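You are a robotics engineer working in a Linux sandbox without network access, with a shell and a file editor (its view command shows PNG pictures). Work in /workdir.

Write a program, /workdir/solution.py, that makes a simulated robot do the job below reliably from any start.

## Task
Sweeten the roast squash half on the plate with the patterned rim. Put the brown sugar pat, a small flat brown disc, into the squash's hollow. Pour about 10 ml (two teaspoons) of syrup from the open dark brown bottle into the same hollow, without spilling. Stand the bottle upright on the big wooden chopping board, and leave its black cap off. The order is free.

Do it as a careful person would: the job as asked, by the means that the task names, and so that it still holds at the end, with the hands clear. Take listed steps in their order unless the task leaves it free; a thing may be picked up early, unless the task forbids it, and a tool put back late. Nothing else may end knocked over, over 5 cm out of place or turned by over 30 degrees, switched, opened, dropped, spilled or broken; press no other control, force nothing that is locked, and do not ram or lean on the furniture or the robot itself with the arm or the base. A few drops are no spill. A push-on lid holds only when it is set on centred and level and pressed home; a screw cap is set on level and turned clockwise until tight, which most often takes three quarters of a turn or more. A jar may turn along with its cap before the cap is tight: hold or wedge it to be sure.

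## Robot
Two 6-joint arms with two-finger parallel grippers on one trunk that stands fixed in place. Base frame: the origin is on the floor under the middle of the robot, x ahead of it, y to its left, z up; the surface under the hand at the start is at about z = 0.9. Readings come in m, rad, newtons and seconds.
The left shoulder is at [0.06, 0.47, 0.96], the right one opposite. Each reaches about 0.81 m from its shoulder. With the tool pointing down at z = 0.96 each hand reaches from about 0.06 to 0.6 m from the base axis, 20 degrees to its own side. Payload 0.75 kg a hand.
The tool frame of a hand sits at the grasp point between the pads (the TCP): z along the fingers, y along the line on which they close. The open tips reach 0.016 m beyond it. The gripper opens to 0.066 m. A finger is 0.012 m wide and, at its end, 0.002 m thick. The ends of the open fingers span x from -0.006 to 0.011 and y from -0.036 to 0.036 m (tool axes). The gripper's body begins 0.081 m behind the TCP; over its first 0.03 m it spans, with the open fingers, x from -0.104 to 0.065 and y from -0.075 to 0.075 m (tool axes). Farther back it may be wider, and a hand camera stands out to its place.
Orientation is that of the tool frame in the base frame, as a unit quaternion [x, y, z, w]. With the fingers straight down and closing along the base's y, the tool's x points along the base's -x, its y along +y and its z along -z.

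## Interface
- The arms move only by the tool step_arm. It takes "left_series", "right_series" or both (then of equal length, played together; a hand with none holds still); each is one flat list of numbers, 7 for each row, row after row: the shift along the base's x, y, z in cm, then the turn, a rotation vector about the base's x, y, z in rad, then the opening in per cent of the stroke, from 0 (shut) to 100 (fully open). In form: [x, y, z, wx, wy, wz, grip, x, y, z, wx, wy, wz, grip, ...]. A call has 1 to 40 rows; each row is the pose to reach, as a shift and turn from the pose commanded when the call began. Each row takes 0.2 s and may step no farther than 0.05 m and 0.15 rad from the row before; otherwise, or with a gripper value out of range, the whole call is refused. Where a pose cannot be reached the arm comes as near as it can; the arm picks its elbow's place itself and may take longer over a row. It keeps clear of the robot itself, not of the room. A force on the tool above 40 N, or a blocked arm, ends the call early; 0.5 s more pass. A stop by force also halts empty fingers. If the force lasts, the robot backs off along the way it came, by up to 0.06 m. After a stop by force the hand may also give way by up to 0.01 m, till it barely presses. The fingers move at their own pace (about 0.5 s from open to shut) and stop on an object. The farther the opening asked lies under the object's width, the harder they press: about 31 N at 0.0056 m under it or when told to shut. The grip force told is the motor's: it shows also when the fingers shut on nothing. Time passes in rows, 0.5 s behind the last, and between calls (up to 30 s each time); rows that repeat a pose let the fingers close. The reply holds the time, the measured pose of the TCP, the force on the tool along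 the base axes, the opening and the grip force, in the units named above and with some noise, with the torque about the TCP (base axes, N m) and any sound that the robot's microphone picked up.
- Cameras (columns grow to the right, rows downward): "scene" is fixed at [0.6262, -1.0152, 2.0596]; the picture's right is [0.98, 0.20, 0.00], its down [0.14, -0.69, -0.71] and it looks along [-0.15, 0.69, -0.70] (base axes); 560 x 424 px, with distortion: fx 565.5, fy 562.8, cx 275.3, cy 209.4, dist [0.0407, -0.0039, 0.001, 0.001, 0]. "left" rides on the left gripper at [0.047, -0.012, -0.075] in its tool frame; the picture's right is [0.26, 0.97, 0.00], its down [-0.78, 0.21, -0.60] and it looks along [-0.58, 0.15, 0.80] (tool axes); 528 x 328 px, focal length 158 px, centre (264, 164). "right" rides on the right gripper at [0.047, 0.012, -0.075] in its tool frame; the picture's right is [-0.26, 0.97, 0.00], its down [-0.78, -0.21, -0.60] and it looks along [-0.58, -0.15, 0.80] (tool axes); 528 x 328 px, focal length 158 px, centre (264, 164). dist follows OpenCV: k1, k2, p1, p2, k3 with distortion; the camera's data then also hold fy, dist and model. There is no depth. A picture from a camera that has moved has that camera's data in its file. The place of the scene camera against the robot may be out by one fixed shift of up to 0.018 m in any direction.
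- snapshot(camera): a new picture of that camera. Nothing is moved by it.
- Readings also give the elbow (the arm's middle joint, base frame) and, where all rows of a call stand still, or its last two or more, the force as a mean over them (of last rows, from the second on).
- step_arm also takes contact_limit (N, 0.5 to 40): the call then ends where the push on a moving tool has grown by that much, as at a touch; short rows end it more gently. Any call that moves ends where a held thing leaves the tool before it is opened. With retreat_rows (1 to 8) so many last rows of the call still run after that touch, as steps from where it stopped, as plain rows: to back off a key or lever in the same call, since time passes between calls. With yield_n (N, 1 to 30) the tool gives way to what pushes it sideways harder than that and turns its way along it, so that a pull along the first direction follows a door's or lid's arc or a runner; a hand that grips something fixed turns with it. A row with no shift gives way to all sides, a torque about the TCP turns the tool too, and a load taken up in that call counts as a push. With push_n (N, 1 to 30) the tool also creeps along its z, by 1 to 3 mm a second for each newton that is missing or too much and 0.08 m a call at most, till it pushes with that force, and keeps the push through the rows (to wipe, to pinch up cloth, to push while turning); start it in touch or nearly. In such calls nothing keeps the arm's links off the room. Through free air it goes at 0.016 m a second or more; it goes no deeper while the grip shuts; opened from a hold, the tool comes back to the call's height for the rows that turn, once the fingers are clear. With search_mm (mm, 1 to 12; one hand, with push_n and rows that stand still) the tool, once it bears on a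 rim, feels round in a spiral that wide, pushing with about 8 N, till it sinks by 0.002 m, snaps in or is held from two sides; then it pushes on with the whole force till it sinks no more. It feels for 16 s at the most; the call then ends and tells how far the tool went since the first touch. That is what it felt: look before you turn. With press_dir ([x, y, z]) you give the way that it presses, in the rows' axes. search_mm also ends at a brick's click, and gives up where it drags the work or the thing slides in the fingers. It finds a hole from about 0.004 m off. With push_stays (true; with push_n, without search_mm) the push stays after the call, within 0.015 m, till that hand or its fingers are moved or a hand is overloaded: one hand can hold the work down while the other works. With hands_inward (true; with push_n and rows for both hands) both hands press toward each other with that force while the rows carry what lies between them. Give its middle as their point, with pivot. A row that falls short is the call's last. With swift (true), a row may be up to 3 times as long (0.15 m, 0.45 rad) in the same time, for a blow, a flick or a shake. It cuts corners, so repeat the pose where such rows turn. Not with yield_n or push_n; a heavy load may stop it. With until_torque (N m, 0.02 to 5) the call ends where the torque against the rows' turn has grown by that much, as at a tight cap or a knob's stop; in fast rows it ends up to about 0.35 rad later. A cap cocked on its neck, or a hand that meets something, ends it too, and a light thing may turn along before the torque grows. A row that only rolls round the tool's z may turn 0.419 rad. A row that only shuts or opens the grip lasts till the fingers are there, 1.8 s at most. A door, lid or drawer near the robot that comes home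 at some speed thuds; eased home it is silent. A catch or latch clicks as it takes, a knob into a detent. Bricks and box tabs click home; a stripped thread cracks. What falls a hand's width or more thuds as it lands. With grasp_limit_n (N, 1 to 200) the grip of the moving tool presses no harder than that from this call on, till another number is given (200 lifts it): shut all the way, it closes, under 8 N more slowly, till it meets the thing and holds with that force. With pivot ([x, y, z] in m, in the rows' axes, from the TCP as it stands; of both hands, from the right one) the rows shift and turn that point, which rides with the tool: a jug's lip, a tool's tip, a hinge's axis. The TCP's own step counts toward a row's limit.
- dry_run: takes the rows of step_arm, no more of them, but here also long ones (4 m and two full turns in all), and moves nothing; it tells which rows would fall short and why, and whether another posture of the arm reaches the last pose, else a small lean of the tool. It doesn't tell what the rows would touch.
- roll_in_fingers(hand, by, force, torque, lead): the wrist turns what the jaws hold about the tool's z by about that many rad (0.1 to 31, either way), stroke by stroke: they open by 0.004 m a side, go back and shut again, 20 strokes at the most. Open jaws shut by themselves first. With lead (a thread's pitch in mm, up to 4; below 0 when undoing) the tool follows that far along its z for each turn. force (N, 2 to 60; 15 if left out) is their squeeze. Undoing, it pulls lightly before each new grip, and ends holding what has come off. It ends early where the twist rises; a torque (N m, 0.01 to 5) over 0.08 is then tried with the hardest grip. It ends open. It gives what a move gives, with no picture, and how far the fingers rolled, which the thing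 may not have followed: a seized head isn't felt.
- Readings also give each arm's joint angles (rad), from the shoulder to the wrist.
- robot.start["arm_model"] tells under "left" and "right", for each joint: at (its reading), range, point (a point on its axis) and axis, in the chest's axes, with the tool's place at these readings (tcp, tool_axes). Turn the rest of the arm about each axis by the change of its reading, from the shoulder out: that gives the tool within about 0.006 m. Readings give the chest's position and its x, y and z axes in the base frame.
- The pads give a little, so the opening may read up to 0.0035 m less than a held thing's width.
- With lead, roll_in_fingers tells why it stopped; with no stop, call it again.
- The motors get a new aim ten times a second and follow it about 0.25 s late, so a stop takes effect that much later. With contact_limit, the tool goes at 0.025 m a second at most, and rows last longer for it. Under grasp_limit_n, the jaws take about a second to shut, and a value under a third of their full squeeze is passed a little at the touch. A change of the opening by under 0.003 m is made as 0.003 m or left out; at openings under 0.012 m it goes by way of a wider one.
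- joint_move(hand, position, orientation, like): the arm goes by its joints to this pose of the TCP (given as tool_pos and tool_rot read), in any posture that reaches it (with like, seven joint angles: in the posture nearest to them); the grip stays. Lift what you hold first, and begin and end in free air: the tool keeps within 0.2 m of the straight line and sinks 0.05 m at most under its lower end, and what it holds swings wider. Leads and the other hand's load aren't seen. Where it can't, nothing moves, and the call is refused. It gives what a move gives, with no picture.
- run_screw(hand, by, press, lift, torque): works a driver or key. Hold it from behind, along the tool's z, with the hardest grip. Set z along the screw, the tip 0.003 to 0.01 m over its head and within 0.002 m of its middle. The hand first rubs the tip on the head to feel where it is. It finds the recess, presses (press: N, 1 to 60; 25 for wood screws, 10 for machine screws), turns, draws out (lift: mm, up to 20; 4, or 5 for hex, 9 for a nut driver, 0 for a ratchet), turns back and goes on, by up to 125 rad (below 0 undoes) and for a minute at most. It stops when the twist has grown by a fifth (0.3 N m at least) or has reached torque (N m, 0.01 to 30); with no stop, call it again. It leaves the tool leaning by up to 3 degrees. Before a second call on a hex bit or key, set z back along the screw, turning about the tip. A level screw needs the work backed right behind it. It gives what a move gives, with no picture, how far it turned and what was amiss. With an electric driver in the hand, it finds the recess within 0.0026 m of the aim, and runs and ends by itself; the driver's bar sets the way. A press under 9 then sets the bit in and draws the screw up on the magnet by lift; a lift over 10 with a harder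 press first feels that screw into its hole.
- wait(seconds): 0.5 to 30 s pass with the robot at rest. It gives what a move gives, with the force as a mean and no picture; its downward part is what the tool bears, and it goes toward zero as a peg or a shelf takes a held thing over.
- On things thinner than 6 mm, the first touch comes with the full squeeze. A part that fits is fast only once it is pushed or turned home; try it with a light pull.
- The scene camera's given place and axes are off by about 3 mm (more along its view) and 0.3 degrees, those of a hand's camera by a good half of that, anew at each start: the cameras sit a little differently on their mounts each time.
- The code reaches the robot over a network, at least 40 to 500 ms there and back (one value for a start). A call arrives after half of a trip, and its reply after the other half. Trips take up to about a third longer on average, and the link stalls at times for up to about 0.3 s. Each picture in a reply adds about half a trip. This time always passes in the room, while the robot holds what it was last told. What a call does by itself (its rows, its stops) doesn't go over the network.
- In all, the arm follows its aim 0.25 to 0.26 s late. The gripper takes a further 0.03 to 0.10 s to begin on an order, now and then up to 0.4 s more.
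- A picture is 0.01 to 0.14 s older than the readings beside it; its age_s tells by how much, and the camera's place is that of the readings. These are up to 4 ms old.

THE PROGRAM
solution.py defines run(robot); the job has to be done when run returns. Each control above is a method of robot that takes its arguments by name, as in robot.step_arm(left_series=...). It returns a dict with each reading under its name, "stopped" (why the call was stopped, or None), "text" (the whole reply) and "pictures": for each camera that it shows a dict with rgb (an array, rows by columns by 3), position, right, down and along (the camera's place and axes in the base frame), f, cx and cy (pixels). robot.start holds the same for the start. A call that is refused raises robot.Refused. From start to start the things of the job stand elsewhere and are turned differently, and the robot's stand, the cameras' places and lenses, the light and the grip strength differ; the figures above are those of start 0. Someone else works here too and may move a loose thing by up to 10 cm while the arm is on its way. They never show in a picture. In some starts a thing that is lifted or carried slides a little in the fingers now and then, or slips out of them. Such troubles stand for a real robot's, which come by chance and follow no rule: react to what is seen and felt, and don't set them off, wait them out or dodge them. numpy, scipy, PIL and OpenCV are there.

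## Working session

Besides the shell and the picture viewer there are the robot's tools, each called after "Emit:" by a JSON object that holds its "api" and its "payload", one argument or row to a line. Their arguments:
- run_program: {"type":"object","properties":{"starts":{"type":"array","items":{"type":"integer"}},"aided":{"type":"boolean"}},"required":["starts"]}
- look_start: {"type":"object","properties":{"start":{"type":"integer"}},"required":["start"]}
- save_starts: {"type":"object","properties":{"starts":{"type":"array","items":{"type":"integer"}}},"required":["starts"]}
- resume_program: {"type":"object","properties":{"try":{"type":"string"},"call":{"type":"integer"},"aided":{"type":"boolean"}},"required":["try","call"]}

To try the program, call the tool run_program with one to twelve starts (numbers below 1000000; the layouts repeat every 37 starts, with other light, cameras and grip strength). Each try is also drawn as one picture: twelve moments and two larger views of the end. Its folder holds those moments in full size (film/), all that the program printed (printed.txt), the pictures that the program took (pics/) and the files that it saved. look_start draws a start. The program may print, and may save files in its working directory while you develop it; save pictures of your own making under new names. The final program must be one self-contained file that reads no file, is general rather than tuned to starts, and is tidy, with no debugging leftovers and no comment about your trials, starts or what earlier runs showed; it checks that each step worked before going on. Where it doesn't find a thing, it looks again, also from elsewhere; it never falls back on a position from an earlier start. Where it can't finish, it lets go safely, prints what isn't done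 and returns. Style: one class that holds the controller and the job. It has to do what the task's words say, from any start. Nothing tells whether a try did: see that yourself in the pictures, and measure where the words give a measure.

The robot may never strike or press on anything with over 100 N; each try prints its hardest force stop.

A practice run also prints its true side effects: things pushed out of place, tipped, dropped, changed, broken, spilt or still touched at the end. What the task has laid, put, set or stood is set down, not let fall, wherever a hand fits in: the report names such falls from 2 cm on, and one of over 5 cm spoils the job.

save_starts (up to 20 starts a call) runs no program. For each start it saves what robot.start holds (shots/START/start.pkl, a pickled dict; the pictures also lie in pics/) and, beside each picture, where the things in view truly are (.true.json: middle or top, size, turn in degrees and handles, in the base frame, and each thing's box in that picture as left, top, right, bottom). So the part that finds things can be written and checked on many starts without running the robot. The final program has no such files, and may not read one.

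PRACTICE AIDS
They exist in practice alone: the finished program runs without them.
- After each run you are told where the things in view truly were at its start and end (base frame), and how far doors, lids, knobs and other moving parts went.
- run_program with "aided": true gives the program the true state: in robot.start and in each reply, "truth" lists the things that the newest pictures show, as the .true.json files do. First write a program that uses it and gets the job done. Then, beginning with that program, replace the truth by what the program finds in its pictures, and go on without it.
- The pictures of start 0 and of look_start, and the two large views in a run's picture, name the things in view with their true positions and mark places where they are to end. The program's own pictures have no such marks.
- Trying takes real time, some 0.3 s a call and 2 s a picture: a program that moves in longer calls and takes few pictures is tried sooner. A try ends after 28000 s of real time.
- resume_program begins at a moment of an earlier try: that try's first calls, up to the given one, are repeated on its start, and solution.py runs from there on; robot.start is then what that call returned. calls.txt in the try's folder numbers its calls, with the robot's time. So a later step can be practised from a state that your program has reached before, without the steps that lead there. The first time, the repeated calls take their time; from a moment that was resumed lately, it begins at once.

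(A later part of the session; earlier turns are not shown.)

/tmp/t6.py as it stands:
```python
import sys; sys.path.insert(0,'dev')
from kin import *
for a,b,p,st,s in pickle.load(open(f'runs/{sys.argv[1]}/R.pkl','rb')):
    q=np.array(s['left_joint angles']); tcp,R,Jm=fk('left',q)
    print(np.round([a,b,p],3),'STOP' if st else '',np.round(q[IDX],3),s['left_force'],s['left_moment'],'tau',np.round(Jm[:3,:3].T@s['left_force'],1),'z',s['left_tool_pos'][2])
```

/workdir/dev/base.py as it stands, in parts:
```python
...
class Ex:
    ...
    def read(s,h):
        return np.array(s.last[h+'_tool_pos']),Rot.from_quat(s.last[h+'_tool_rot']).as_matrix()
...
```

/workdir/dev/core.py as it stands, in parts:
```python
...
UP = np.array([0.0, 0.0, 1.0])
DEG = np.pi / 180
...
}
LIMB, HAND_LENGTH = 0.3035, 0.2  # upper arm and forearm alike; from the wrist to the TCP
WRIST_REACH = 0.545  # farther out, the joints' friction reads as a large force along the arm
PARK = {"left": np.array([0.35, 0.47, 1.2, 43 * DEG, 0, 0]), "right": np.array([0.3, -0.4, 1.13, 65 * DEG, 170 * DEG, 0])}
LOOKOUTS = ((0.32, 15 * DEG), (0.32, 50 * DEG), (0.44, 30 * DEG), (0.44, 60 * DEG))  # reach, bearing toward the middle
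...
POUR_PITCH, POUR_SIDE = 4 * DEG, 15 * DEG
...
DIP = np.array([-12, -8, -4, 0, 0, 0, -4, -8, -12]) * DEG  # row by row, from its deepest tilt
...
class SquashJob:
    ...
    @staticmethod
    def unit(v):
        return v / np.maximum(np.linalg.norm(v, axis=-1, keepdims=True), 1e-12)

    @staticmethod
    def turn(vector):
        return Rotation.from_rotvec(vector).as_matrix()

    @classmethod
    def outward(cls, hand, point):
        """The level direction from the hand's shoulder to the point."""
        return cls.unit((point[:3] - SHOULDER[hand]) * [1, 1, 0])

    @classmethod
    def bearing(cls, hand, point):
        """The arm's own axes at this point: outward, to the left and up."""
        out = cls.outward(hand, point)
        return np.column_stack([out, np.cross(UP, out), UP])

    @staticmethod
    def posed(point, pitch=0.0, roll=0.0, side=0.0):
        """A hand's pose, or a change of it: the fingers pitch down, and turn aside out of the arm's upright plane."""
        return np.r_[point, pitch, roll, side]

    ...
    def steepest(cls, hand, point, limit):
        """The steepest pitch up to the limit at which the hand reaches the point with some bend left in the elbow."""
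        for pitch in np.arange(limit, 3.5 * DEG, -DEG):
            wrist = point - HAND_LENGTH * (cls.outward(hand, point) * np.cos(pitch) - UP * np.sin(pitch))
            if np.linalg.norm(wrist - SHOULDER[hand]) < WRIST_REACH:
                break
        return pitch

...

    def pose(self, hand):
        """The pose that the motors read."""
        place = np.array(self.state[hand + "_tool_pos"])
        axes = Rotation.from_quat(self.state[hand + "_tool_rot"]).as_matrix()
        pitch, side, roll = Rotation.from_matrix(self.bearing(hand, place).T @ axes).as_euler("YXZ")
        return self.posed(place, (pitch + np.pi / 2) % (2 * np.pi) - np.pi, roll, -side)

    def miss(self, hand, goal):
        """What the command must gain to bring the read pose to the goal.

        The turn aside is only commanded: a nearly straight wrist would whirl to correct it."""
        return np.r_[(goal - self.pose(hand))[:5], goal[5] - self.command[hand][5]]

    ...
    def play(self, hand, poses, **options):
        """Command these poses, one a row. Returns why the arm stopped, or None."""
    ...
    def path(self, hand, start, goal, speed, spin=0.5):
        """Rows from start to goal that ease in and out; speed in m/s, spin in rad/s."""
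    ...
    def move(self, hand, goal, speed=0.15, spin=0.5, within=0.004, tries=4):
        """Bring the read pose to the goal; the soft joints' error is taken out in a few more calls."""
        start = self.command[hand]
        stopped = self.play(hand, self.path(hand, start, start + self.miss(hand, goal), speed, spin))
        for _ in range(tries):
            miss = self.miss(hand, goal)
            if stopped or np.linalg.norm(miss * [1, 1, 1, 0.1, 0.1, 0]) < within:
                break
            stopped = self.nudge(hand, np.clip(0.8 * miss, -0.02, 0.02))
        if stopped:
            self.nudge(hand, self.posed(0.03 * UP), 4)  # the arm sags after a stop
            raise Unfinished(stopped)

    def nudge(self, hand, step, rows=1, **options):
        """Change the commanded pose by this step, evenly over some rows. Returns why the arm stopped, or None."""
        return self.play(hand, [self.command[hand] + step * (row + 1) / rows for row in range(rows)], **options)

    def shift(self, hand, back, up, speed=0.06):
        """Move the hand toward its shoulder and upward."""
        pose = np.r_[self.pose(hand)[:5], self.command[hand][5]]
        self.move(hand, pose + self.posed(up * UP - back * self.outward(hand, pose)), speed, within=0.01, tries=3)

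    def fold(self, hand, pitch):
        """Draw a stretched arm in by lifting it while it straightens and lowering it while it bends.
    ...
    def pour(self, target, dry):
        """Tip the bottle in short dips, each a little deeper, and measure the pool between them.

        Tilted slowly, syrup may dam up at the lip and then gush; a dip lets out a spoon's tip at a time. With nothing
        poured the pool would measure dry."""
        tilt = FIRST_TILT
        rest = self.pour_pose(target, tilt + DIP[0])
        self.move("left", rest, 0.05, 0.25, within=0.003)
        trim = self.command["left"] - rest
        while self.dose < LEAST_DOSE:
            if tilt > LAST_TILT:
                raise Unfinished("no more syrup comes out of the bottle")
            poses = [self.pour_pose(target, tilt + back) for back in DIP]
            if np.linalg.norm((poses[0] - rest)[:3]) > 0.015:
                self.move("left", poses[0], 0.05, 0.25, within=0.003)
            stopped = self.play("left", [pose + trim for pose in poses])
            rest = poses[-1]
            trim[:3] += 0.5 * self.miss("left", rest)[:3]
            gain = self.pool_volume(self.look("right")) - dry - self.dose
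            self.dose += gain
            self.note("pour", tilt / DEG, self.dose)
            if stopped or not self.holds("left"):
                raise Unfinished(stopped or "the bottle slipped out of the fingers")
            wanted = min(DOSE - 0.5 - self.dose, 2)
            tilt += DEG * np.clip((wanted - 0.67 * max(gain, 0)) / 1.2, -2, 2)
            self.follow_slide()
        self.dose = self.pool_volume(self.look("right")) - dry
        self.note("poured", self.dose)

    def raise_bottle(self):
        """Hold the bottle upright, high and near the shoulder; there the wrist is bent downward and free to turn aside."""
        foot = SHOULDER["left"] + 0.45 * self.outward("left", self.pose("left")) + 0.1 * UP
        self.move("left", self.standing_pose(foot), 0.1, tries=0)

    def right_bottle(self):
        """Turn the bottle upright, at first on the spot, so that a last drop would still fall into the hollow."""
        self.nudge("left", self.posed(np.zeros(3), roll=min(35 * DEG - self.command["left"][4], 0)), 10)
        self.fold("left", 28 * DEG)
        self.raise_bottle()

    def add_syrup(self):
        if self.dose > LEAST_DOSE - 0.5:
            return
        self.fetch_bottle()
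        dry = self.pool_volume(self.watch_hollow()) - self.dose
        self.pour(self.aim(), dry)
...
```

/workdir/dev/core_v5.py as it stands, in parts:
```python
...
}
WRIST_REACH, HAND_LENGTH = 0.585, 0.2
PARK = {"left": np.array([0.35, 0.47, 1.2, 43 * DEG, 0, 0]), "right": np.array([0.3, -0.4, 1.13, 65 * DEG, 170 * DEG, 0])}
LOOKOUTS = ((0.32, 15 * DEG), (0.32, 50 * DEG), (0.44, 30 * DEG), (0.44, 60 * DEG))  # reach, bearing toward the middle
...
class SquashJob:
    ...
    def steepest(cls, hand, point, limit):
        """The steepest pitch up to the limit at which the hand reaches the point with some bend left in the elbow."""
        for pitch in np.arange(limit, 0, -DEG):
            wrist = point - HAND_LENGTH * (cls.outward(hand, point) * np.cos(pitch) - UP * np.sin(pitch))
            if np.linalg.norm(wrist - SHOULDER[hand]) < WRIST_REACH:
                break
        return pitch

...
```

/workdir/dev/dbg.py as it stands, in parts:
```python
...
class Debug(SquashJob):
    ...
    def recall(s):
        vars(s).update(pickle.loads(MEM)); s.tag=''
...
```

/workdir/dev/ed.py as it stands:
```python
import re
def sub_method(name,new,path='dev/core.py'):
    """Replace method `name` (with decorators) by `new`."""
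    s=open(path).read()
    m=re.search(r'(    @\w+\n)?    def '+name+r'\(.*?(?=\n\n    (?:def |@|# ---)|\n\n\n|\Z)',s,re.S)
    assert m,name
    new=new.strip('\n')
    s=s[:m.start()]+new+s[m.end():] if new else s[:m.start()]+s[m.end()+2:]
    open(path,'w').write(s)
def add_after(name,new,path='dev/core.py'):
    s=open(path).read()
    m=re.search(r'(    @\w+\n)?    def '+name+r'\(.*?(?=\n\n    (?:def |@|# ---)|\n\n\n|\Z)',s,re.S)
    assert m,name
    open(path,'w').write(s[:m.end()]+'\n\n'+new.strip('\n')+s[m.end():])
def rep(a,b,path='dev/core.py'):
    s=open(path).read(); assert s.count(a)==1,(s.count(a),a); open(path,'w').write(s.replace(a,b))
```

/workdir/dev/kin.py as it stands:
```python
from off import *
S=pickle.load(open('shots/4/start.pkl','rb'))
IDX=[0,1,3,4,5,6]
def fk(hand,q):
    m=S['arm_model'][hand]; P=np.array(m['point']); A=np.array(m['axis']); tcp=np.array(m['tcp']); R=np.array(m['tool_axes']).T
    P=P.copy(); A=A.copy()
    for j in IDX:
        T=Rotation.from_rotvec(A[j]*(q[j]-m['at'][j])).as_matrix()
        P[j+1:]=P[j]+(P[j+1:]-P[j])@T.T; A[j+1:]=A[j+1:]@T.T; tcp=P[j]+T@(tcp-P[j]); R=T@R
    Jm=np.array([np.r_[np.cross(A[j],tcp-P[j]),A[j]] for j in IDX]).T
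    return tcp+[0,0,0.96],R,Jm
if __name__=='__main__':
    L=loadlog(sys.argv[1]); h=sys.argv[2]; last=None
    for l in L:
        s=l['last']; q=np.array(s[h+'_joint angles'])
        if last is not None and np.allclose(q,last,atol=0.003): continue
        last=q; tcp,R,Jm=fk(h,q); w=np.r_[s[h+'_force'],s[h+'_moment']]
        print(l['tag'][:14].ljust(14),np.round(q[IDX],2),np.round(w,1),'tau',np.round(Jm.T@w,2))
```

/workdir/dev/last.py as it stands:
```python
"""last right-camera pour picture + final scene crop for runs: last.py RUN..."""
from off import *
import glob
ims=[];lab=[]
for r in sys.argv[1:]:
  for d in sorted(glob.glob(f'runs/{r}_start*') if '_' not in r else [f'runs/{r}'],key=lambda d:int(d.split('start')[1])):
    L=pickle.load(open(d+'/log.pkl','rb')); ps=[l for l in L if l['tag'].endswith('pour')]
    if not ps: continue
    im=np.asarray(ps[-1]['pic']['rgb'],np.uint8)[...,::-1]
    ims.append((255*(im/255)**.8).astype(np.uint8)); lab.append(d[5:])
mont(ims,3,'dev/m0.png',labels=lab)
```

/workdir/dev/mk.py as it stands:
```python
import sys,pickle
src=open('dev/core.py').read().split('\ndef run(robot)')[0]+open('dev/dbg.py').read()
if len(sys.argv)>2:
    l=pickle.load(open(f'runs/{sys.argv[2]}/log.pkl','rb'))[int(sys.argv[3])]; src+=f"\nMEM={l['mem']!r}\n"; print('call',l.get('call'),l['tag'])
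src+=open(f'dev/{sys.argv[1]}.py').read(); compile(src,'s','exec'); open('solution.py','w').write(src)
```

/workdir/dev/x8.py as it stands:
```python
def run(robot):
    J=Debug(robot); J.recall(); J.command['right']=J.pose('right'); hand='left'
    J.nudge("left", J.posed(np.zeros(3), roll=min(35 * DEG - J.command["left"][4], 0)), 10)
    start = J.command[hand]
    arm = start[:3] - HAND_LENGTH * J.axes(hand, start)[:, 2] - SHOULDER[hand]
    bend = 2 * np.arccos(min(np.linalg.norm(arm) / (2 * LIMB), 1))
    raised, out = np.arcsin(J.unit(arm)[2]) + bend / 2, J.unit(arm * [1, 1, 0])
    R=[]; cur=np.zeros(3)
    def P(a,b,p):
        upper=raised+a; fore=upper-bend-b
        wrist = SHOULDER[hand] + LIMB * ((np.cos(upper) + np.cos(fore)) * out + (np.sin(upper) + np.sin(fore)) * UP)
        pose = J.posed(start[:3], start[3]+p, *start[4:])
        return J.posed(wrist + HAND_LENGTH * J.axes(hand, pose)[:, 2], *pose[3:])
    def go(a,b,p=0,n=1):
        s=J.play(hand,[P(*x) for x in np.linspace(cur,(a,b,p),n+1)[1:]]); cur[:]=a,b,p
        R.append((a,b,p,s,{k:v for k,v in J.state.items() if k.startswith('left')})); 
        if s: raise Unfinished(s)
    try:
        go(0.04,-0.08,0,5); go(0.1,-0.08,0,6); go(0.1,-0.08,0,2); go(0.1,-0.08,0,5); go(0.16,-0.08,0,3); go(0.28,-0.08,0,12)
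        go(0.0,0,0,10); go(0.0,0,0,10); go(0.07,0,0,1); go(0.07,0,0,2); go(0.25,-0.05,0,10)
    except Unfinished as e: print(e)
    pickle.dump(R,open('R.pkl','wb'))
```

```bash
cd /workdir; python3 /tmp/t6.py 049_start41
```

```text
[ 0.04 -0.08  0.  ]  [ 1.035  0.841  0.874 -1.656  0.361  1.058] [-2.6, 2.3, -8.7] [-0.02, -0.11, 0.26] tau [0.6 6.2 4.4] z 1.0505
[ 0.1  -0.08  0.  ]  [ 1.035  0.834  0.867 -1.485  0.36   0.878] [10.0, -17.9, -21.2] [-0.02, -0.08, -0.05] tau [ 1.8 17.6  8.8] z 1.0469
[ 0.1  -0.08  0.  ]  [ 1.035  0.834  0.867 -1.484  0.36   0.876] [12.6, -19.5, -20.5] [-0.02, -0.05, -0.05] tau [ 1.  17.3  8.3] z 1.0483
[ 0.1  -0.08  0.  ]  [ 1.035  0.833  0.866 -1.484  0.36   0.876] [11.4, -21.4, -20.1] [-0.01, -0.09, -0.04] tau [ 2.5 17.1  8. ] z 1.0501
[ 0.16 -0.08  0.  ] STOP [ 1.035  0.833  0.866 -1.443  0.36   0.838] [0.2, -0.1, -1.1] [-0.12, 0.09, -0.14] tau [-0.1  0.8  0.5] z 1.0477
```

```bash
cd /workdir; python3 - <<'E'
s=open('dev/x8.py').read(); a=s.index('        go(0.04,-0.08,0,5)'); b=s.index('    except Unf')
s=s[:a]+'''        for step,n,e in ((0.02,2,-0.08),(0.1,10,-0.08),(0.02,1,-0.08),(0.1,1,-0.08),(0.1,30,-0.08),(0.033,3,-0.08),(0.05,1,-0.08),(0.02,2,0),(0.1,10,0),(0.1,2,0),(0.02,2,0.06),(0.1,10,0.06),(0.1,10,-0.08),(0.02,2,-0.08)):
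            for a in np.arange(step,0.101,step): go(a,e*min(a/0.04,1) if step<0.04 else e,0,n)
            R.append(None); go(-0.02,0,0,6); go(0,0,0,2); R.append((step,n,e))
'''+s[b:]
open('dev/x8.py','w').write(s)
E
python3 dev/mk.py x8 041_start41 73; cat > /tmp/t7.py <<'E'
import sys; sys.path.insert(0,'dev')
from kin import *
row=[]
for r in pickle.load(open(f'runs/{sys.argv[1]}/R.pkl','rb')):
    if r is None: row.append('|'); continue
    if len(r)==3: print(r,*row); row=[]; continue
    a,b,p,st,s=r; q=np.array(s['left_joint angles']); tcp,R,Jm=fk('left',q); t=Jm[:3,:3].T@s['left_force']
    row.append(f"{q[1]:.3f}/{q[3]:.2f}({t[1]:.0f},{t[2]:.0f}){'STOP' if st else ''}")
print(*row)
E
```

```text
call 160 73pour
```

Emit:
{"api": "resume_program", "payload": {
  "try": "041_start41",
  "call": 163
}}

```text
start 41: the program ran to its end; ended at 219 s after 10 calls; force stops 1, the hardest at 40 N; side effects: syrup bottle tipped; syrup bottle is still touched; picture: runs/050_start41/film.png
truly, at the start (base frame, m): brown sugar pat middle [0.359, -0.332, 0.905], turned 38.0 degrees; squash top [0.41, -0.15, 0.919], turned -90.0 degrees; maple syrup bottle middle [0.44, 0.113, 0.975], turned -136.0 degrees; roast squash half middle [0.406, -0.157, 0.927], turned -90.0 degrees; butcher block board middle [0.774, 0.383, 0.919], turned -90.0 degrees; patterned plate middle [0.41, -0.15, 0.913], turned -90.0 degrees; syrup bottle cap middle [0.45, 0.2, 0.909], turned -90.0 degrees; steel vanilla cup middle [0.615, 0.132, 0.953], turned -90.0 degrees; cinnamon stick middle [0.603, 0.287, 0.942], turned -148.0 degrees
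truly, at the end (base frame, m): squash top [0.409, -0.15, 0.919], turned -89.0 degrees; maple syrup bottle middle [0.48, -0.125, 1.042], turned -149.0 degrees; roast squash half middle [0.406, -0.157, 0.927], turned -89.0 degrees; butcher block board middle [0.774, 0.383, 0.919], turned -90.0 degrees; patterned plate middle [0.41, -0.15, 0.913], turned -90.0 degrees; mug middle [0.66, -0.21, 0.947], turned 110.0 degrees; tongs middle [0.686, -0.32, 0.915], turned 0.0 degrees; steel vanilla cup middle [0.615, 0.132, 0.953], turned -90.0 degrees; dial middle [0.825, -0.095, 0.948], turned to 0.0 degrees (shut 0.0, open 355.0); kitchen timer middle [0.825, -0.095, 0.917], turned -90.0 degrees; steel peppercorn cup middle [0.805, 0.01, 0.923], turned -90.0 degrees; syrup bottle cap middle [0.45, 0.2, 0.909], turned -90.0 degrees; tasting spoon middle [0.73, 0.128, 0.945], turned 3.0 degrees; kitchen scale tare button middle [0.909, -0.08, 0.919], slid to -0.0 (shut 0.0, open 0.002); top baking cabinet drawer middle [0.477, -0.52, 0.779], slid to 0.0 (shut 0.0, open 0.475); whole nutmeg middle [0.843, 0.125, 0.949], turned -82.0 degrees
truly, parts that move: dial turns from 0 (shut) to 355 (open) degrees: 0 at the start, 0 to 0 on the way, 0 at the end; top baking cabinet drawer slides from 0 (shut) to 475 (open) mm: 0 at the start, 0 to 0 on the way, 0 at the end; kitchen scale tare button slides from 0 (shut) to 2 (open) mm: -0 at the start, -0 to -0 on the way, -0 at the end
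stopped in row 1 (left hand): the force on the tool passed its limit at 40 N (the readings are from after the stop); the commanded pose is now the measured one
```

```bash
cd /workdir; python3 /tmp/t7.py 050_start41
```

```text
(0.02, 2, -0.08) 0.843/0.92(2,3) 0.841/0.87(6,4) 0.834/0.87(9,5) 0.819/0.87(11,6) 0.792/0.87(9,5) | 0.857/0.94(-2,-2) 0.857/0.94(3,1)
0.853/0.87(22,10) | 0.852/0.87(-1,1)STOP
```

```bash
cd /workdir; cat > /tmp/e1.py <<'E'
import sys; sys.path.insert(0,'dev')
from ed import *
sub_method('fold','')
sub_method('pose','''    def pose(self, hand):
        """The pose that the motors read."""
        axes = Rotation.from_quat(self.state[hand + "_tool_rot"]).as_matrix()
        return self.pose_of(hand, np.array(self.state[hand + "_tool_pos"]), axes)
''')
add_after('axes','''    @classmethod
    def pose_of(cls, hand, place, axes):
        pitch, side, roll = Rotation.from_matrix(cls.bearing(hand, place).T @ axes).as_euler("YXZ")
        return cls.posed(place, (pitch + np.pi / 2) % (2 * np.pi) - np.pi, roll, -side)
''')
add_after('shift','''    def swivel(self, hand, angle):
        """Turn the hand to the left about the upright through its wrist, which stays in place."""
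        axes = self.axes(hand, self.command[hand])
        wrist = self.command[hand][:3] - HAND_LENGTH * axes[:, 2]
        turned = self.turn(np.outer(np.linspace(0, angle, 13)[1:], UP)) @ axes
        self.play(hand, [self.pose_of(hand, wrist + HAND_LENGTH * step[:, 2], step) for step in turned])
''')
rep('        self.fold("left", 28 * DEG)\n','')
E
python3 /tmp/e1.py; cat > dev/x8.py <<'E'

def run(robot):
    J=Debug(robot); J.recall(); J.command['right']=J.pose('right')
    P=J.pose('left'); P[5]=POUR_SIDE; P[4]=1.0; out=J.outward('left',P)
    def q(): return np.round(np.delete(J.state['left_joint angles'],2),2),J.state['left_force'],np.round(J.pose('left')[:3],3)
    for ext in (None,0.01,0.02,0.03):
        try:
            if ext is not None:
                J.move('left',P+J.posed(-0.08*out+0.01*UP,10*DEG),0.1,0.5,tries=0)
                J.move('left',P+J.posed(ext*out),0.05,0.3,tries=0)
            print(ext,'out',*q())
            J.nudge("left", J.posed(np.zeros(3), roll=min(20 * DEG - J.command["left"][4], 0)), 10)
            J.swivel("left", 50 * DEG); print('  aside',(J.state['stopped'] or '')[:30],*q())
            s=J.play('left',J.path('left',J.command['left'],J.command['left']+J.posed(-0.1*out+0.03*UP),0.04)); print('  in',(s or '')[:20],*q())
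            J.raise_bottle(); print('  raised',*q())
        except (Unfinished,robot.Refused) as e:
            print('   FAIL',str(e)[:40],*q()); break
E
python3 dev/mk.py x8 041_start41 73
```

```text
call 160 73pour
```

Emit:
{"api": "resume_program", "payload": {
  "try": "041_start41",
  "call": 163
}}

```text
start 41: the program ran to its end; ended at 286 s after 23 calls; force stops 2, the hardest at 40 N; side effects: syrup bottle tipped; syrup bottle is still touched; picture: runs/051_start41/film.png
truly, at the start (base frame, m): brown sugar pat middle [0.359, -0.332, 0.905], turned 38.0 degrees; squash top [0.41, -0.15, 0.919], turned -90.0 degrees; maple syrup bottle middle [0.44, 0.113, 0.975], turned -136.0 degrees; roast squash half middle [0.406, -0.157, 0.927], turned -90.0 degrees; butcher block board middle [0.774, 0.383, 0.919], turned -90.0 degrees; patterned plate middle [0.41, -0.15, 0.913], turned -90.0 degrees; syrup bottle cap middle [0.45, 0.2, 0.909], turned -90.0 degrees; steel vanilla cup middle [0.615, 0.132, 0.953], turned -90.0 degrees; cinnamon stick middle [0.603, 0.287, 0.942], turned -148.0 degrees
truly, at the end (base frame, m): squash top [0.409, -0.15, 0.919], turned -89.0 degrees; maple syrup bottle middle [0.523, 0.0, 0.984], turned -94.0 degrees; roast squash half middle [0.406, -0.157, 0.927], turned -89.0 degrees; butcher block board middle [0.774, 0.383, 0.919], turned -90.0 degrees; steel vanilla cup middle [0.615, 0.132, 0.953], turned -90.0 degrees; patterned plate middle [0.41, -0.15, 0.913], turned -90.0 degrees; syrup bottle cap middle [0.45, 0.2, 0.909], turned -90.0 degrees; tasting spoon middle [0.73, 0.128, 0.945], turned 3.0 degrees; mug middle [0.66, -0.21, 0.947], turned 110.0 degrees; steel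 peppercorn cup middle [0.805, 0.01, 0.923], turned -90.0 degrees; cinnamon stick middle [0.603, 0.287, 0.942], turned -148.0 degrees; dial middle [0.825, -0.095, 0.948], turned to 0.0 degrees (shut 0.0, open 355.0); kitchen timer middle [0.825, -0.095, 0.917], turned -90.0 degrees; whole nutmeg middle [0.843, 0.125, 0.949], turned -82.0 degrees; nutmeg dish middle [0.855, 0.125, 0.949], turned -90.0 degrees; whole nutmeg middle [0.867, 0.125, 0.949], turned -102.0 degrees
truly, parts that move: dial turns from 0 (shut) to 355 (open) degrees: 0 at the start, 0 to 0 on the way, 0 at the end; top baking cabinet drawer slides from 0 (shut) to 475 (open) mm: 0 at the start, 0 to 0 on the way, 0 at the end; kitchen scale tare button slides from 0 (shut) to 2 (open) mm: -0 at the start, -0 to -0 on the way, -0 at the end
None out [ 1.03  0.84  0.95 -1.97  0.38  0.73] [-5.1, 4.4, 1.2] [ 0.499 -0.134  1.04 ]
  aside  [ 1.03  0.84  0.95 -1.6   1.22  1.41] [6.4, -11.3, -0.3] [0.54  0.029 1.038]
  in  [ 1.06  0.5   1.5  -1.63  1.29  1.59] [11.7, -19.1, -7.0] [0.485 0.109 1.057]
  raised [ 0.71 -0.21  1.91 -0.02  0.42  0.13] [1.3, -3.2, -13.1] [0.414 0.17  1.12 ]
0.01 out [ 1.03  0.9   0.84 -1.86  0.37  0.88] [-13.9, 21.4, 2.8] [ 0.504 -0.144  1.036]
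  aside  [ 1.03  0.91  0.83 -1.58  1.22  1.35] [-13.3, 22.9, -2.5] [0.547 0.017 1.039]
  in  [ 1.06  0.55  1.44 -1.64  1.28  1.58] [13.2, -19.5, -7.0] [0.491 0.096 1.055]
  raised [ 0.72 -0.21  1.91 -0.03  0.43  0.14] [1.0, -3.4, -12.4] [0.412 0.167 1.121]
0.02 out [ 1.03  0.96  0.72 -1.72  0.35  0.73] [-13.7, 20.3, 4.3] [ 0.51  -0.154  1.036]
  aside  [ 1.03  0.98  0.7  -1.57  1.22  1.29] [-8.7, 15.9, -1.5] [0.553 0.008 1.039]
  in  [ 1.05  0.58  1.38 -1.63  1.28  1.55] [13.3, -21.5, -6.6] [0.498 0.088 1.053]
  raised [ 0.72 -0.21  1.91 -0.01  0.42  0.12] [1.0, -1.2, -13.0] [0.41  0.165 1.123]
0.03 out [ 1.03  1.04  0.57 -1.51  0.35  0.51] [-11.7, 17.6, 5.7] [ 0.515 -0.162  1.035]
  aside  [ 1.03  1.05  0.56 -1.53  1.22  1.21] [-12.2, 22.2, -2.5] [0.557 0.001 1.038]
  in stopped in row 4 (le [ 1.03  1.04  0.66 -1.54  1.22  1.26] [-13.8, 23.9, -3.0] [0.556 0.005 1.004]
   FAIL stopped in row 3 (left hand): the force  [ 1.03  1.03  0.75 -1.52  1.2   1.25] [-4.9, 7.8, -8.9] [0.552 0.006 0.978]
```

```bash
cd /workdir; cat > /tmp/e1.py <<'E'
import sys; sys.path.insert(0,'dev')
from ed import *
rep('LIMB, HAND_LENGTH = 0.3035, 0.2  # upper arm and forearm alike; from the wrist to the TCP\nWRIST_REACH = 0.545  # farther out, the joints\' friction reads as a large force along the arm\n','WRIST_REACH, HAND_LENGTH = 0.585, 0.2\n')
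rep('for pitch in np.arange(limit, 3.5 * DEG, -DEG):','for pitch in np.arange(limit, 0, -DEG):')
rep('''            self.nudge(hand, self.posed(0.03 * UP), 4)  # the arm sags after a stop
''','''            self.nudge(hand, self.posed(0.02 * UP), 4)  # a stop leaves the hand lower than it was meant to be
''')
sub_method('right_bottle','''    def right_bottle(self):
        """Turn the bottle upright on the spot, so that a last drop would still fall into the hollow, and draw it in.

        The shoulder can hardly lift the stretched arm with this load; swinging the hand aside first eases it."""
        roll = self.command["left"][4]
        if roll > 30 * DEG:
            self.nudge("left", self.posed(np.zeros(3), roll=20 * DEG - roll), 12)
            self.swivel("left", 50 * DEG)
            self.shift("left", 0.1, 0.03, 0.04)
        self.raise_bottle()
''')
rep('''            stopped = self.play("left", [pose + trim for pose in poses])
            rest = poses[-1]
            trim[:3] += 0.5 * self.miss("left", rest)[:3]
''','''            stopped = self.play("left", [pose + trim for pose in poses])
            if stopped:
                self.nudge("left", self.posed(np.zeros(3), roll=DIP[0]), 3)
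            rest = poses[-1]
            trim[:3] = np.clip(trim[:3] + 0.5 * self.miss("left", rest)[:3], -0.04, 0.04)
''')
E
python3 /tmp/e1.py; python3 dev/mk.py full
```

```text
(no output)
```

Emit:
{"api": "run_program", "payload": {
  "starts": [41,42,43,44,45,55],
  "aided": true
}}

```text
start 41: the program ran to its end; ended at 249 s after 167 calls; force stops 0; side effects: none; picture: runs/052_start41/film.png
truly, at the start (base frame, m): brown sugar pat middle [0.359, -0.332, 0.905], turned 38.0 degrees; squash top [0.41, -0.15, 0.919], turned -90.0 degrees; maple syrup bottle middle [0.44, 0.113, 0.975], turned -136.0 degrees; roast squash half middle [0.406, -0.157, 0.927], turned -90.0 degrees; butcher block board middle [0.774, 0.383, 0.919], turned -90.0 degrees; patterned plate middle [0.41, -0.15, 0.913], turned -90.0 degrees; syrup bottle cap middle [0.45, 0.2, 0.909], turned -90.0 degrees; steel vanilla cup middle [0.615, 0.132, 0.953], turned -90.0 degrees; cinnamon stick middle [0.603, 0.287, 0.942], turned -148.0 degrees
truly, at the end (base frame, m): squash top [0.41, -0.15, 0.919], turned -90.0 degrees; maple syrup bottle middle [0.712, 0.419, 1.013], turned -103.0 degrees; roast squash half middle [0.406, -0.157, 0.927], turned -90.0 degrees; butcher block board middle [0.774, 0.383, 0.919], turned -90.0 degrees; spice grater middle [0.576, 0.475, 0.947], turned -93.0 degrees; patterned plate middle [0.41, -0.15, 0.913], turned -90.0 degrees; cinnamon stick middle [0.603, 0.287, 0.942], turned -148.0 degrees; syrup bottle cap middle [0.45, 0.2, 0.909], turned -90.0 degrees
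truly, parts that move: top baking cabinet drawer slides from 0 (shut) to 475 (open) mm: 0 at the start, 0 to 0 on the way, 0 at the end; second baking cabinet drawer slides from 0 (shut) to 475 (open) mm: 0 at the start, 0 to 0 on the way, 0 at the end; dial turns from 0 (shut) to 355 (open) degrees: 0 at the start, 0 to 0 on the way, 0 at the end; kitchen scale tare button slides from 0 (shut) to 2 (open) mm: -0 at the start, -0 to -0 on the way, -0 at the end; mill crank turns from 0 (shut) to 360 (open) degrees: 0 at the start, 0 to 0 on the way, 0 at the end; pepper mill plunger slides from 0 (shut) to 16 (open) mm: -0 at the start, -0 to -0 on the way, -0 at the end

start 42: the program ran to its end; ended at 288 s after 167 calls; force stops 0; side effects: none; picture: runs/052_start42/film.png
truly, at the start (base frame, m): brown sugar pat middle [0.446, -0.347, 0.905], turned -149.0 degrees; squash top [0.41, -0.05, 0.919], turned -90.0 degrees; maple syrup bottle middle [0.455, 0.193, 0.975], turned 116.0 degrees; roast squash half middle [0.406, -0.057, 0.927], turned -90.0 degrees; butcher block board middle [0.739, 0.483, 0.919], turned 91.0 degrees; patterned plate middle [0.41, -0.05, 0.913], turned -90.0 degrees; syrup bottle cap middle [0.45, 0.3, 0.909], turned -90.0 degrees; sign card middle [0.566, 0.338, 0.938], turned 90.0 degrees; mug middle [0.66, -0.11, 0.947], turned 110.0 degrees
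truly, at the end (base frame, m): squash top [0.409, -0.051, 0.919], turned -90.0 degrees; maple syrup bottle middle [0.676, 0.303, 1.013], turned 135.0 degrees; roast squash half middle [0.405, -0.058, 0.927], turned -90.0 degrees; butcher block board middle [0.739, 0.483, 0.919], turned 91.0 degrees; pepper mill plunger middle [0.542, 0.493, 1.13], slid to -0.0 (shut 0.0, open 0.016); pepper mill barrel middle [0.542, 0.493, 1.064], turned 91.0 degrees; mill crank middle [0.587, 0.463, 1.061], turned to 0.0 degrees (shut 0.0, open 360.0); steel pepper mill middle [0.542, 0.493, 0.982], turned 91.0 degrees; mill hatch middle [0.607, 0.471, 1.016], turned to 0.0 degrees (shut 0.0, open 40.0); chrome crank mill middle [0.602, 0.495, 0.995], turned 13.0 degrees; syrup bottle cap middle [0.45, 0.3, 0.909], turned -90.0 degrees; sign card middle [0.566, 0.338, 0.938], turned 90.0 degrees; cinnamon stick middle [0.543, 0.741, 0.942], turned 85.0 degrees; cinnamon stick middle [0.562, 0.738, 0.942], turned 90.0 degrees; cinnamon stick middle [0.581, 0.736, 0.942], turned 95.0 degrees; patterned plate middle [0.41, -0.05, 0.913], turned -90.0 degrees
truly, parts that move: pepper mill plunger slides from 0 (shut) to 16 (open) mm: -0 at the start, -0 to -0 on the way, -0 at the end; mill crank turns from 0 (shut) to 360 (open) degrees: 0 at the start, 0 to 0 on the way, 0 at the end; mill hatch turns from 0 (shut) to 40 (open) degrees: 0 at the start, 0 to 0 on the way, 0 at the end; top baking cabinet drawer slides from 0 (shut) to 475 (open) mm: 0 at the start, 0 to 0 on the way, 0 at the end; second baking cabinet drawer slides from 0 (shut) to 475 (open) mm: 0 at the start, 0 to 0 on the way, 0 at the end; dial turns from 0 (shut) to 355 (open) degrees: 0 at the start, 0 to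 0 on the way, 0 at the end; kitchen scale tare button slides from 0 (shut) to 2 (open) mm: -0 at the start, -0 to -0 on the way, -0 at the end

start 43: the program ran to its end; ended at 318 s after 159 calls; force stops 0; side effects: none; picture: runs/052_start43/film.png
truly, at the start (base frame, m): brown sugar pat middle [0.357, -0.395, 0.905], turned 6.0 degrees; squash top [0.41, -0.1, 0.919], turned -90.0 degrees; maple syrup bottle middle [0.473, 0.173, 0.975], turned -138.0 degrees; roast squash half middle [0.406, -0.107, 0.927], turned -90.0 degrees; butcher block board middle [0.77, 0.447, 0.919], turned 93.0 degrees; patterned plate middle [0.41, -0.1, 0.913], turned -90.0 degrees; syrup bottle cap middle [0.45, 0.25, 0.909], turned -90.0 degrees; sign card middle [0.601, 0.297, 0.938], turned 92.0 degrees; mug middle [0.66, -0.16, 0.947], turned 110.0 degrees
truly, at the end (base frame, m): squash top [0.406, -0.1, 0.919], turned -90.0 degrees; maple syrup bottle middle [0.685, 0.588, 1.013], turned -91.0 degrees; roast squash half middle [0.402, -0.107, 0.927], turned -90.0 degrees; butcher block board middle [0.77, 0.447, 0.919], turned 93.0 degrees; pepper mill plunger middle [0.572, 0.451, 1.13], slid to -0.0 (shut 0.0, open 0.016); pepper mill barrel middle [0.572, 0.451, 1.064], turned 93.0 degrees; mill crank middle [0.618, 0.423, 1.061], turned to 0.0 degrees (shut 0.0, open 360.0); steel pepper mill middle [0.572, 0.451, 0.982], turned 93.0 degrees; mill hatch middle [0.639, 0.431, 1.016], turned to 0.0 degrees (shut 0.0, open 40.0); chrome crank mill middle [0.632, 0.455, 0.995], turned 15.0 degrees; syrup bottle cap middle [0.45, 0.25, 0.909], turned -90.0 degrees; sign card middle [0.601, 0.297, 0.938], turned 92.0 degrees;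 cinnamon stick middle [0.567, 0.699, 0.942], turned 87.0 degrees; patterned plate middle [0.41, -0.1, 0.913], turned -90.0 degrees; cinnamon stick middle [0.586, 0.697, 0.942], turned 92.0 degrees; cinnamon stick middle [0.605, 0.695, 0.942], turned 97.0 degrees
truly, parts that move: pepper mill plunger slides from 0 (shut) to 16 (open) mm: -0 at the start, -0 to -0 on the way, -0 at the end; mill crank turns from 0 (shut) to 360 (open) degrees: 0 at the start, 0 to 0 on the way, 0 at the end; mill hatch turns from 0 (shut) to 40 (open) degrees: 0 at the start, 0 to 0 on the way, 0 at the end; top baking cabinet drawer slides from 0 (shut) to 475 (open) mm: 0 at the start, 0 to 0 on the way, 0 at the end; dial turns from 0 (shut) to 355 (open) degrees: 0 at the start, 0 to 0 on the way, 0 at the end; kitchen scale tare button slides from 0 (shut) to 2 (open) mm: -0 at the start, -0 to -0 on the way, -0 at the end

start 44: the program ran to its end; ended at 253 s after 165 calls; force stops 0; side effects: none; picture: runs/052_start44/film.png
truly, at the start (base frame, m): brown sugar pat middle [0.402, -0.37, 0.905], turned 97.0 degrees; squash top [0.41, -0.05, 0.919], turned -90.0 degrees; maple syrup bottle middle [0.444, 0.171, 0.975], turned -58.0 degrees; roast squash half middle [0.406, -0.057, 0.927], turned -90.0 degrees; butcher block board middle [0.774, 0.483, 0.919], turned -90.0 degrees; patterned plate middle [0.41, -0.05, 0.913], turned -90.0 degrees; syrup bottle cap middle [0.45, 0.3, 0.909], turned -90.0 degrees; steel vanilla cup middle [0.615, 0.232, 0.953], turned -90.0 degrees; cinnamon stick middle [0.603, 0.387, 0.942], turned -148.0 degrees; mug middle [0.66, -0.11, 0.947], turned 110.0 degrees
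truly, at the end (base frame, m): squash top [0.41, -0.05, 0.919], turned -90.0 degrees; maple syrup bottle middle [0.702, 0.472, 1.013], turned -20.0 degrees; roast squash half middle [0.406, -0.057, 0.927], turned -90.0 degrees; butcher block board middle [0.774, 0.483, 0.919], turned -90.0 degrees; syrup bottle cap middle [0.45, 0.3, 0.909], turned -90.0 degrees; spice grater middle [0.576, 0.575, 0.947], turned -93.0 degrees; cinnamon stick middle [0.603, 0.387, 0.942], turned -148.0 degrees; steel vanilla cup middle [0.615, 0.232, 0.953], turned -90.0 degrees; patterned plate middle [0.41, -0.05, 0.913], turned -90.0 degrees
truly, parts that move: top baking cabinet drawer slides from 0 (shut) to 475 (open) mm: 0 at the start, 0 to 0 on the way, 0 at the end; toaster oven door turns from 0 (shut) to 88 (open) degrees: -0 at the start, -0 to -0 on the way, -0 at the end; dial turns from 0 (shut) to 355 (open) degrees: 0 at the start, 0 to 0 on the way, 0 at the end; kitchen scale tare button slides from 0 (shut) to 2 (open) mm: -0 at the start, -0 to -0 on the way, -0 at the end; mill crank turns from 0 (shut) to 360 (open) degrees: 0 at the start, 0 to 0 on the way, 0 at the end; pepper mill plunger slides from 0 (shut) to 16 (open) mm: -0 at the start, -0 to -0 on the way, -0 at the end

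start 45: the program ran to its end; ended at 242 s after 167 calls; force stops 0; side effects: none; picture: runs/052_start45/film.png
truly, at the start (base frame, m): brown sugar pat middle [0.256, -0.288, 0.905], turned -93.0 degrees; squash top [0.41, -0.05, 0.919], turned -90.0 degrees; maple syrup bottle middle [0.348, 0.204, 0.975], turned -71.0 degrees; roast squash half middle [0.406, -0.057, 0.927], turned -90.0 degrees; butcher block board middle [0.774, 0.483, 0.919], turned -90.0 degrees; patterned plate middle [0.41, -0.05, 0.913], turned -90.0 degrees; syrup bottle cap middle [0.45, 0.3, 0.909], turned -90.0 degrees; steel vanilla cup middle [0.615, 0.232, 0.953], turned -90.0 degrees; cinnamon stick middle [0.603, 0.387, 0.942], turned -148.0 degrees; mug middle [0.66, -0.11, 0.947], turned 110.0 degrees
truly, at the end (base frame, m): squash top [0.41, -0.05, 0.919], turned -89.0 degrees; maple syrup bottle middle [0.685, 0.506, 1.013], turned -17.0 degrees; roast squash half middle [0.406, -0.057, 0.927], turned -89.0 degrees; butcher block board middle [0.774, 0.483, 0.919], turned -90.0 degrees; syrup bottle cap middle [0.45, 0.3, 0.909], turned -90.0 degrees; spice grater middle [0.576, 0.575, 0.947], turned -93.0 degrees; cinnamon stick middle [0.603, 0.387, 0.942], turned -148.0 degrees; patterned plate middle [0.41, -0.05, 0.913], turned -90.0 degrees; steel vanilla cup middle [0.615, 0.232, 0.953], turned -90.0 degrees
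truly, parts that move: top baking cabinet drawer slides from 0 (shut) to 475 (open) mm: 0 at the start, 0 to 0 on the way, 0 at the end; dial turns from 0 (shut) to 355 (open) degrees: 0 at the start, 0 to 0 on the way, 0 at the end; mill crank turns from 0 (shut) to 360 (open) degrees: 0 at the start, 0 to 0 on the way, 0 at the end; pepper mill plunger slides from 0 (shut) to 16 (open) mm: -0 at the start, -0 to -0 on the way, -0 at the end

start 55: the program ran to its end; ended at 250 s after 169 calls; force stops 0; side effects: none; picture: runs/052_start55/film.png
truly, at the start (base frame, m): brown sugar pat middle [0.462, -0.439, 0.905], turned 24.0 degrees; squash top [0.41, -0.15, 0.919], turned -90.0 degrees; maple syrup bottle middle [0.388, 0.117, 0.975], turned 53.0 degrees; roast squash half middle [0.406, -0.157, 0.927], turned -90.0 degrees; butcher block board middle [0.774, 0.383, 0.919], turned -90.0 degrees; patterned plate middle [0.41, -0.15, 0.913], turned -90.0 degrees; syrup bottle cap middle [0.45, 0.2, 0.909], turned -90.0 degrees; steel vanilla cup middle [0.615, 0.132, 0.953], turned -90.0 degrees; mug middle [0.66, -0.21, 0.947], turned 110.0 degrees; cinnamon stick middle [0.603, 0.287, 0.942], turned -148.0 degrees
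truly, at the end (base frame, m): squash top [0.41, -0.15, 0.919], turned -90.0 degrees; maple syrup bottle middle [0.712, 0.445, 1.013], turned 103.0 degrees; roast squash half middle [0.406, -0.157, 0.927], turned -90.0 degrees; butcher block board middle [0.774, 0.383, 0.919], turned -90.0 degrees; spice grater middle [0.576, 0.475, 0.947], turned -93.0 degrees; patterned plate middle [0.41, -0.15, 0.913], turned -90.0 degrees; cinnamon stick middle [0.603, 0.287, 0.942], turned -148.0 degrees; syrup bottle cap middle [0.45, 0.2, 0.909], turned -90.0 degrees; tongs middle [0.686, -0.32, 0.915], turned 0.0 degrees
truly, parts that move: top baking cabinet drawer slides from 0 (shut) to 475 (open) mm: 0 at the start, 0 to 0 on the way, 0 at the end; toaster oven door turns from 0 (shut) to 88 (open) degrees: -0 at the start, -0 to -0 on the way, -0 at the end; dial turns from 0 (shut) to 355 (open) degrees: 0 at the start, 0 to 0 on the way, 0 at the end; kitchen scale tare button slides from 0 (shut) to 2 (open) mm: -0 at the start, -0 to -0 on the way, -0 at the end; mill crank turns from 0 (shut) to 360 (open) degrees: 0 at the start, 0 to 0 on the way, 0 at the end; pepper mill plunger slides from 0 (shut) to 16 (open) mm: -0 at the start, -0 to -0 on the way, -0 at the end; mill hatch turns from 0 (shut) to 40 (open) degrees: 0 at the start, 0 to 0 on the way, 0 at the end
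```

```bash
cd /workdir && python3 dev/rp.py 052 | cut -c1-330
```

```text
== runs/052_start41 
  pour 89.6:1.5 90.5:3.7 90.9:5.7 91.5:8.3 91.0:9.8 | noise [-0.32] => ['9.7756']
  shut ['0.017 3.7'] patspot ['1.958'] spot ['[0.712 0.422 0.938] 0.1095 0.1816 0.6538'] stands ['[0.715  0.4252 0.9364] [0.712 0.422 0.938]']
  lip-hollow [  1.   3. 137.] tilt 79 79.1 lean [4.2 0.3 0. ] aim ['[ 0.0121 -0.0159 -0.0011', '[ 0.0067 -0.0108 0.0003']
  down 20 [ 0.0019 -0.0002 0.0033 -0.0268 0.004 0.0012] 0.012 [9.5, -0.2, 10.2] 8
  pat [([-2, 7, 46], 1), ([-1, -3, 46], 1), ([-1, -1, 12], 1), ([-1, -1, 4], 0), ([-1, -1, 4], 0)] held ['-0.0001 0.0003 0.9167 11'] straddle 1
  maxforce [(26, '143l'), (27, '20r')] stops []
== runs/052_start42 
  pour 91.3:1.0 92.3:3.3 92.7:4.9 93.5:7.4 93.8:9.2 | noise [-0.43] => ['9.0985']
  shut ['0.017 3.8'] patspot ['1.8966'] spot ['[0.672 0.282 0.938] 0.08 0.148 0.6402'] stands ['[0.6774 0.2846 0.9361] [0.672 0.282 0.938]']
  lip-hollow [ -8.   3. 140.] tilt 81 82.7 lean [-5.3  0.3  0. ] aim ['[-0.0309 -0.0227 0.0001', '[-0.0309 -0.0259 -0.0011']
  down 20 [ 0.0008 -0.0013 0.0025 -0.025 0.0114 -0.0018] 0.012 [2.2, -1.8, 9.3] 8
  pat [([0, 2, 45], 1), ([-2, -3, 8], 1), ([-2, -3, 4], 0), ([-2, -3, 4], 0)] held ['0.0013 -0.0 1.0 13'] straddle 1
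  maxforce [(23, '142l'), (23, '27r')] stops []
== runs/052_start43 
  pour 91.1:2.2 91.6:4.0 92.3:6.0 92.9:8.4 92.4:10.0 | noise [-0.09] => ['10.0023']
  shut ['0.0163 5.7'] patspot ['1.9798'] spot ['[0.684 0.59  0.938] 0.0448 0.1042 0.6354'] stands ['[0.6854 0.5907 0.9426] [0.684 0.59  0.938]']
  lip-hollow [ -1.   7. 143.] tilt 81 81.1 lean [ 1.3 -2.1  0. ] aim ['[-0.0181 0.0025 -0.0083', '[-0.0142 0.008 -0.0117']
  down 15 [ 0.0014 0.0009 0.0106 -0.0298 0.0027 0.0004] 0.012 [7.4, 0.8, 10.0] 8
  pat [([2, -5, 48], 1), ([-3, 0, 8], 1), ([-1, -1, 4], 0), ([-1, -1, 4], 0)] held ['0.0036 0.0002 1.0 16'] straddle 1
  maxforce [(23, '70l'), (25, '139l')] stops []
== runs/052_start44 
  pour 89.8:1.0 90.7:2.5 91.6:5.1 91.8:7.2 92.3:9.2 | noise [-0.45] => ['8.9864']
  shut ['0.0183 4.6'] patspot ['1.9048'] spot ['[0.7   0.478 0.938] 0.1072 0.1768 0.64'] stands ['[0.7049 0.474  0.9375] [0.7   0.478 0.938]']
  lip-hollow [ -1.   3. 145.] tilt 81 81.0 lean [ 0.3 -1.5  0. ] aim ['[ 0.0024 -0.0028 -0.0064', '[ 0.0037 0.0014 -0.0062']
  down 23 [ 0.0012 -0.0011 0.004 -0.0263 0.0014 0.0018] 0.012 [-0.7, 1.2, 10.1] 8
  pat [([-1, 4, 48], 1), ([-1, 1, 12], 1), ([-1, 1, 4], 0), ([-1, 1, 4], 0)] held ['0.0044 -0.001 0.95 19'] straddle 1
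  maxforce [(25, '136l'), (25, '138l')] stops []
== runs/052_start45 
  pour 88.1:1.0 89.2:3.4 89.6:4.8 90.4:6.9 90.9:9.3 | noise [0.01] => ['9.4213']
  shut ['0.0173 4.8'] patspot ['1.9549'] spot ['[0.688 0.514 0.938] 0.1024 0.1727 0.6295'] stands ['[0.6882 0.5208 0.9271] [0.688 0.514 0.938]']
  lip-hollow [ -2.  -4. 146.] tilt 80 79.2 lean [5.8 2.5 0. ] aim ['[ 0.0228 0.0104 -0.007 ', '[ 0.0142 0.0139 -0.0026']
  down 20 [ 0.0014 0.0011 -0.0031 -0.0212 0.0013 0.0018] 0.012 [5.0, 0.1, 8.2] 8
  pat [([4, -6, 47], 11), ([0, 0, 46], 13), ([-2, -2, 11], 14), ([-2, -3, 4], 0), ([-2, -3, 4], 0)] held ['0.0027 0.0 0.8667 13'] straddle 3
  maxforce [(21, '141l'), (23, '17r')] stops []
== runs/052_start55 
  pour 91.2:1.5 92.1:3.6 92.6:5.6 93.2:7.6 93.5:9.9 | noise [-0.2] => ['10.1918']
  shut ['0.0168 5.3'] patspot ['1.922'] spot ['[0.712 0.454 0.938] 0.0959 0.1664 0.6522'] stands ['[0.7127 0.4502 0.94  ] [0.712 0.454 0.938]']
  lip-hollow [ -0.   6. 137.] tilt 82 82.2 lean [ 3.6 -0.4  0. ] aim ['[-0.005 -0.0035 -0.0042', '[-0.0032 0.0051 -0.0053']
  down 18 [ 0.001 -0.0005 0.0088 -0.0167 0.0025 -0.0002] 0.012 [1.3, 0.1, 6.2] 8
  pat [([-1, 1, 52], 1), ([-2, 0, 12], 1), ([-2, 1, 4], 0), ([-2, 1, 4], 0)] held ['0.0008 0.0005 0.8333 10'] straddle 4
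  maxforce [(23, '146l'), (24, '148l')] stops []
```

```bash
cd /workdir && python3 dev/last.py 052; wc -l dev/core.py; ls runs | tail -5
```

```text
1076 dev/core.py
052_start42
052_start43
052_start44
052_start45
052_start55
```

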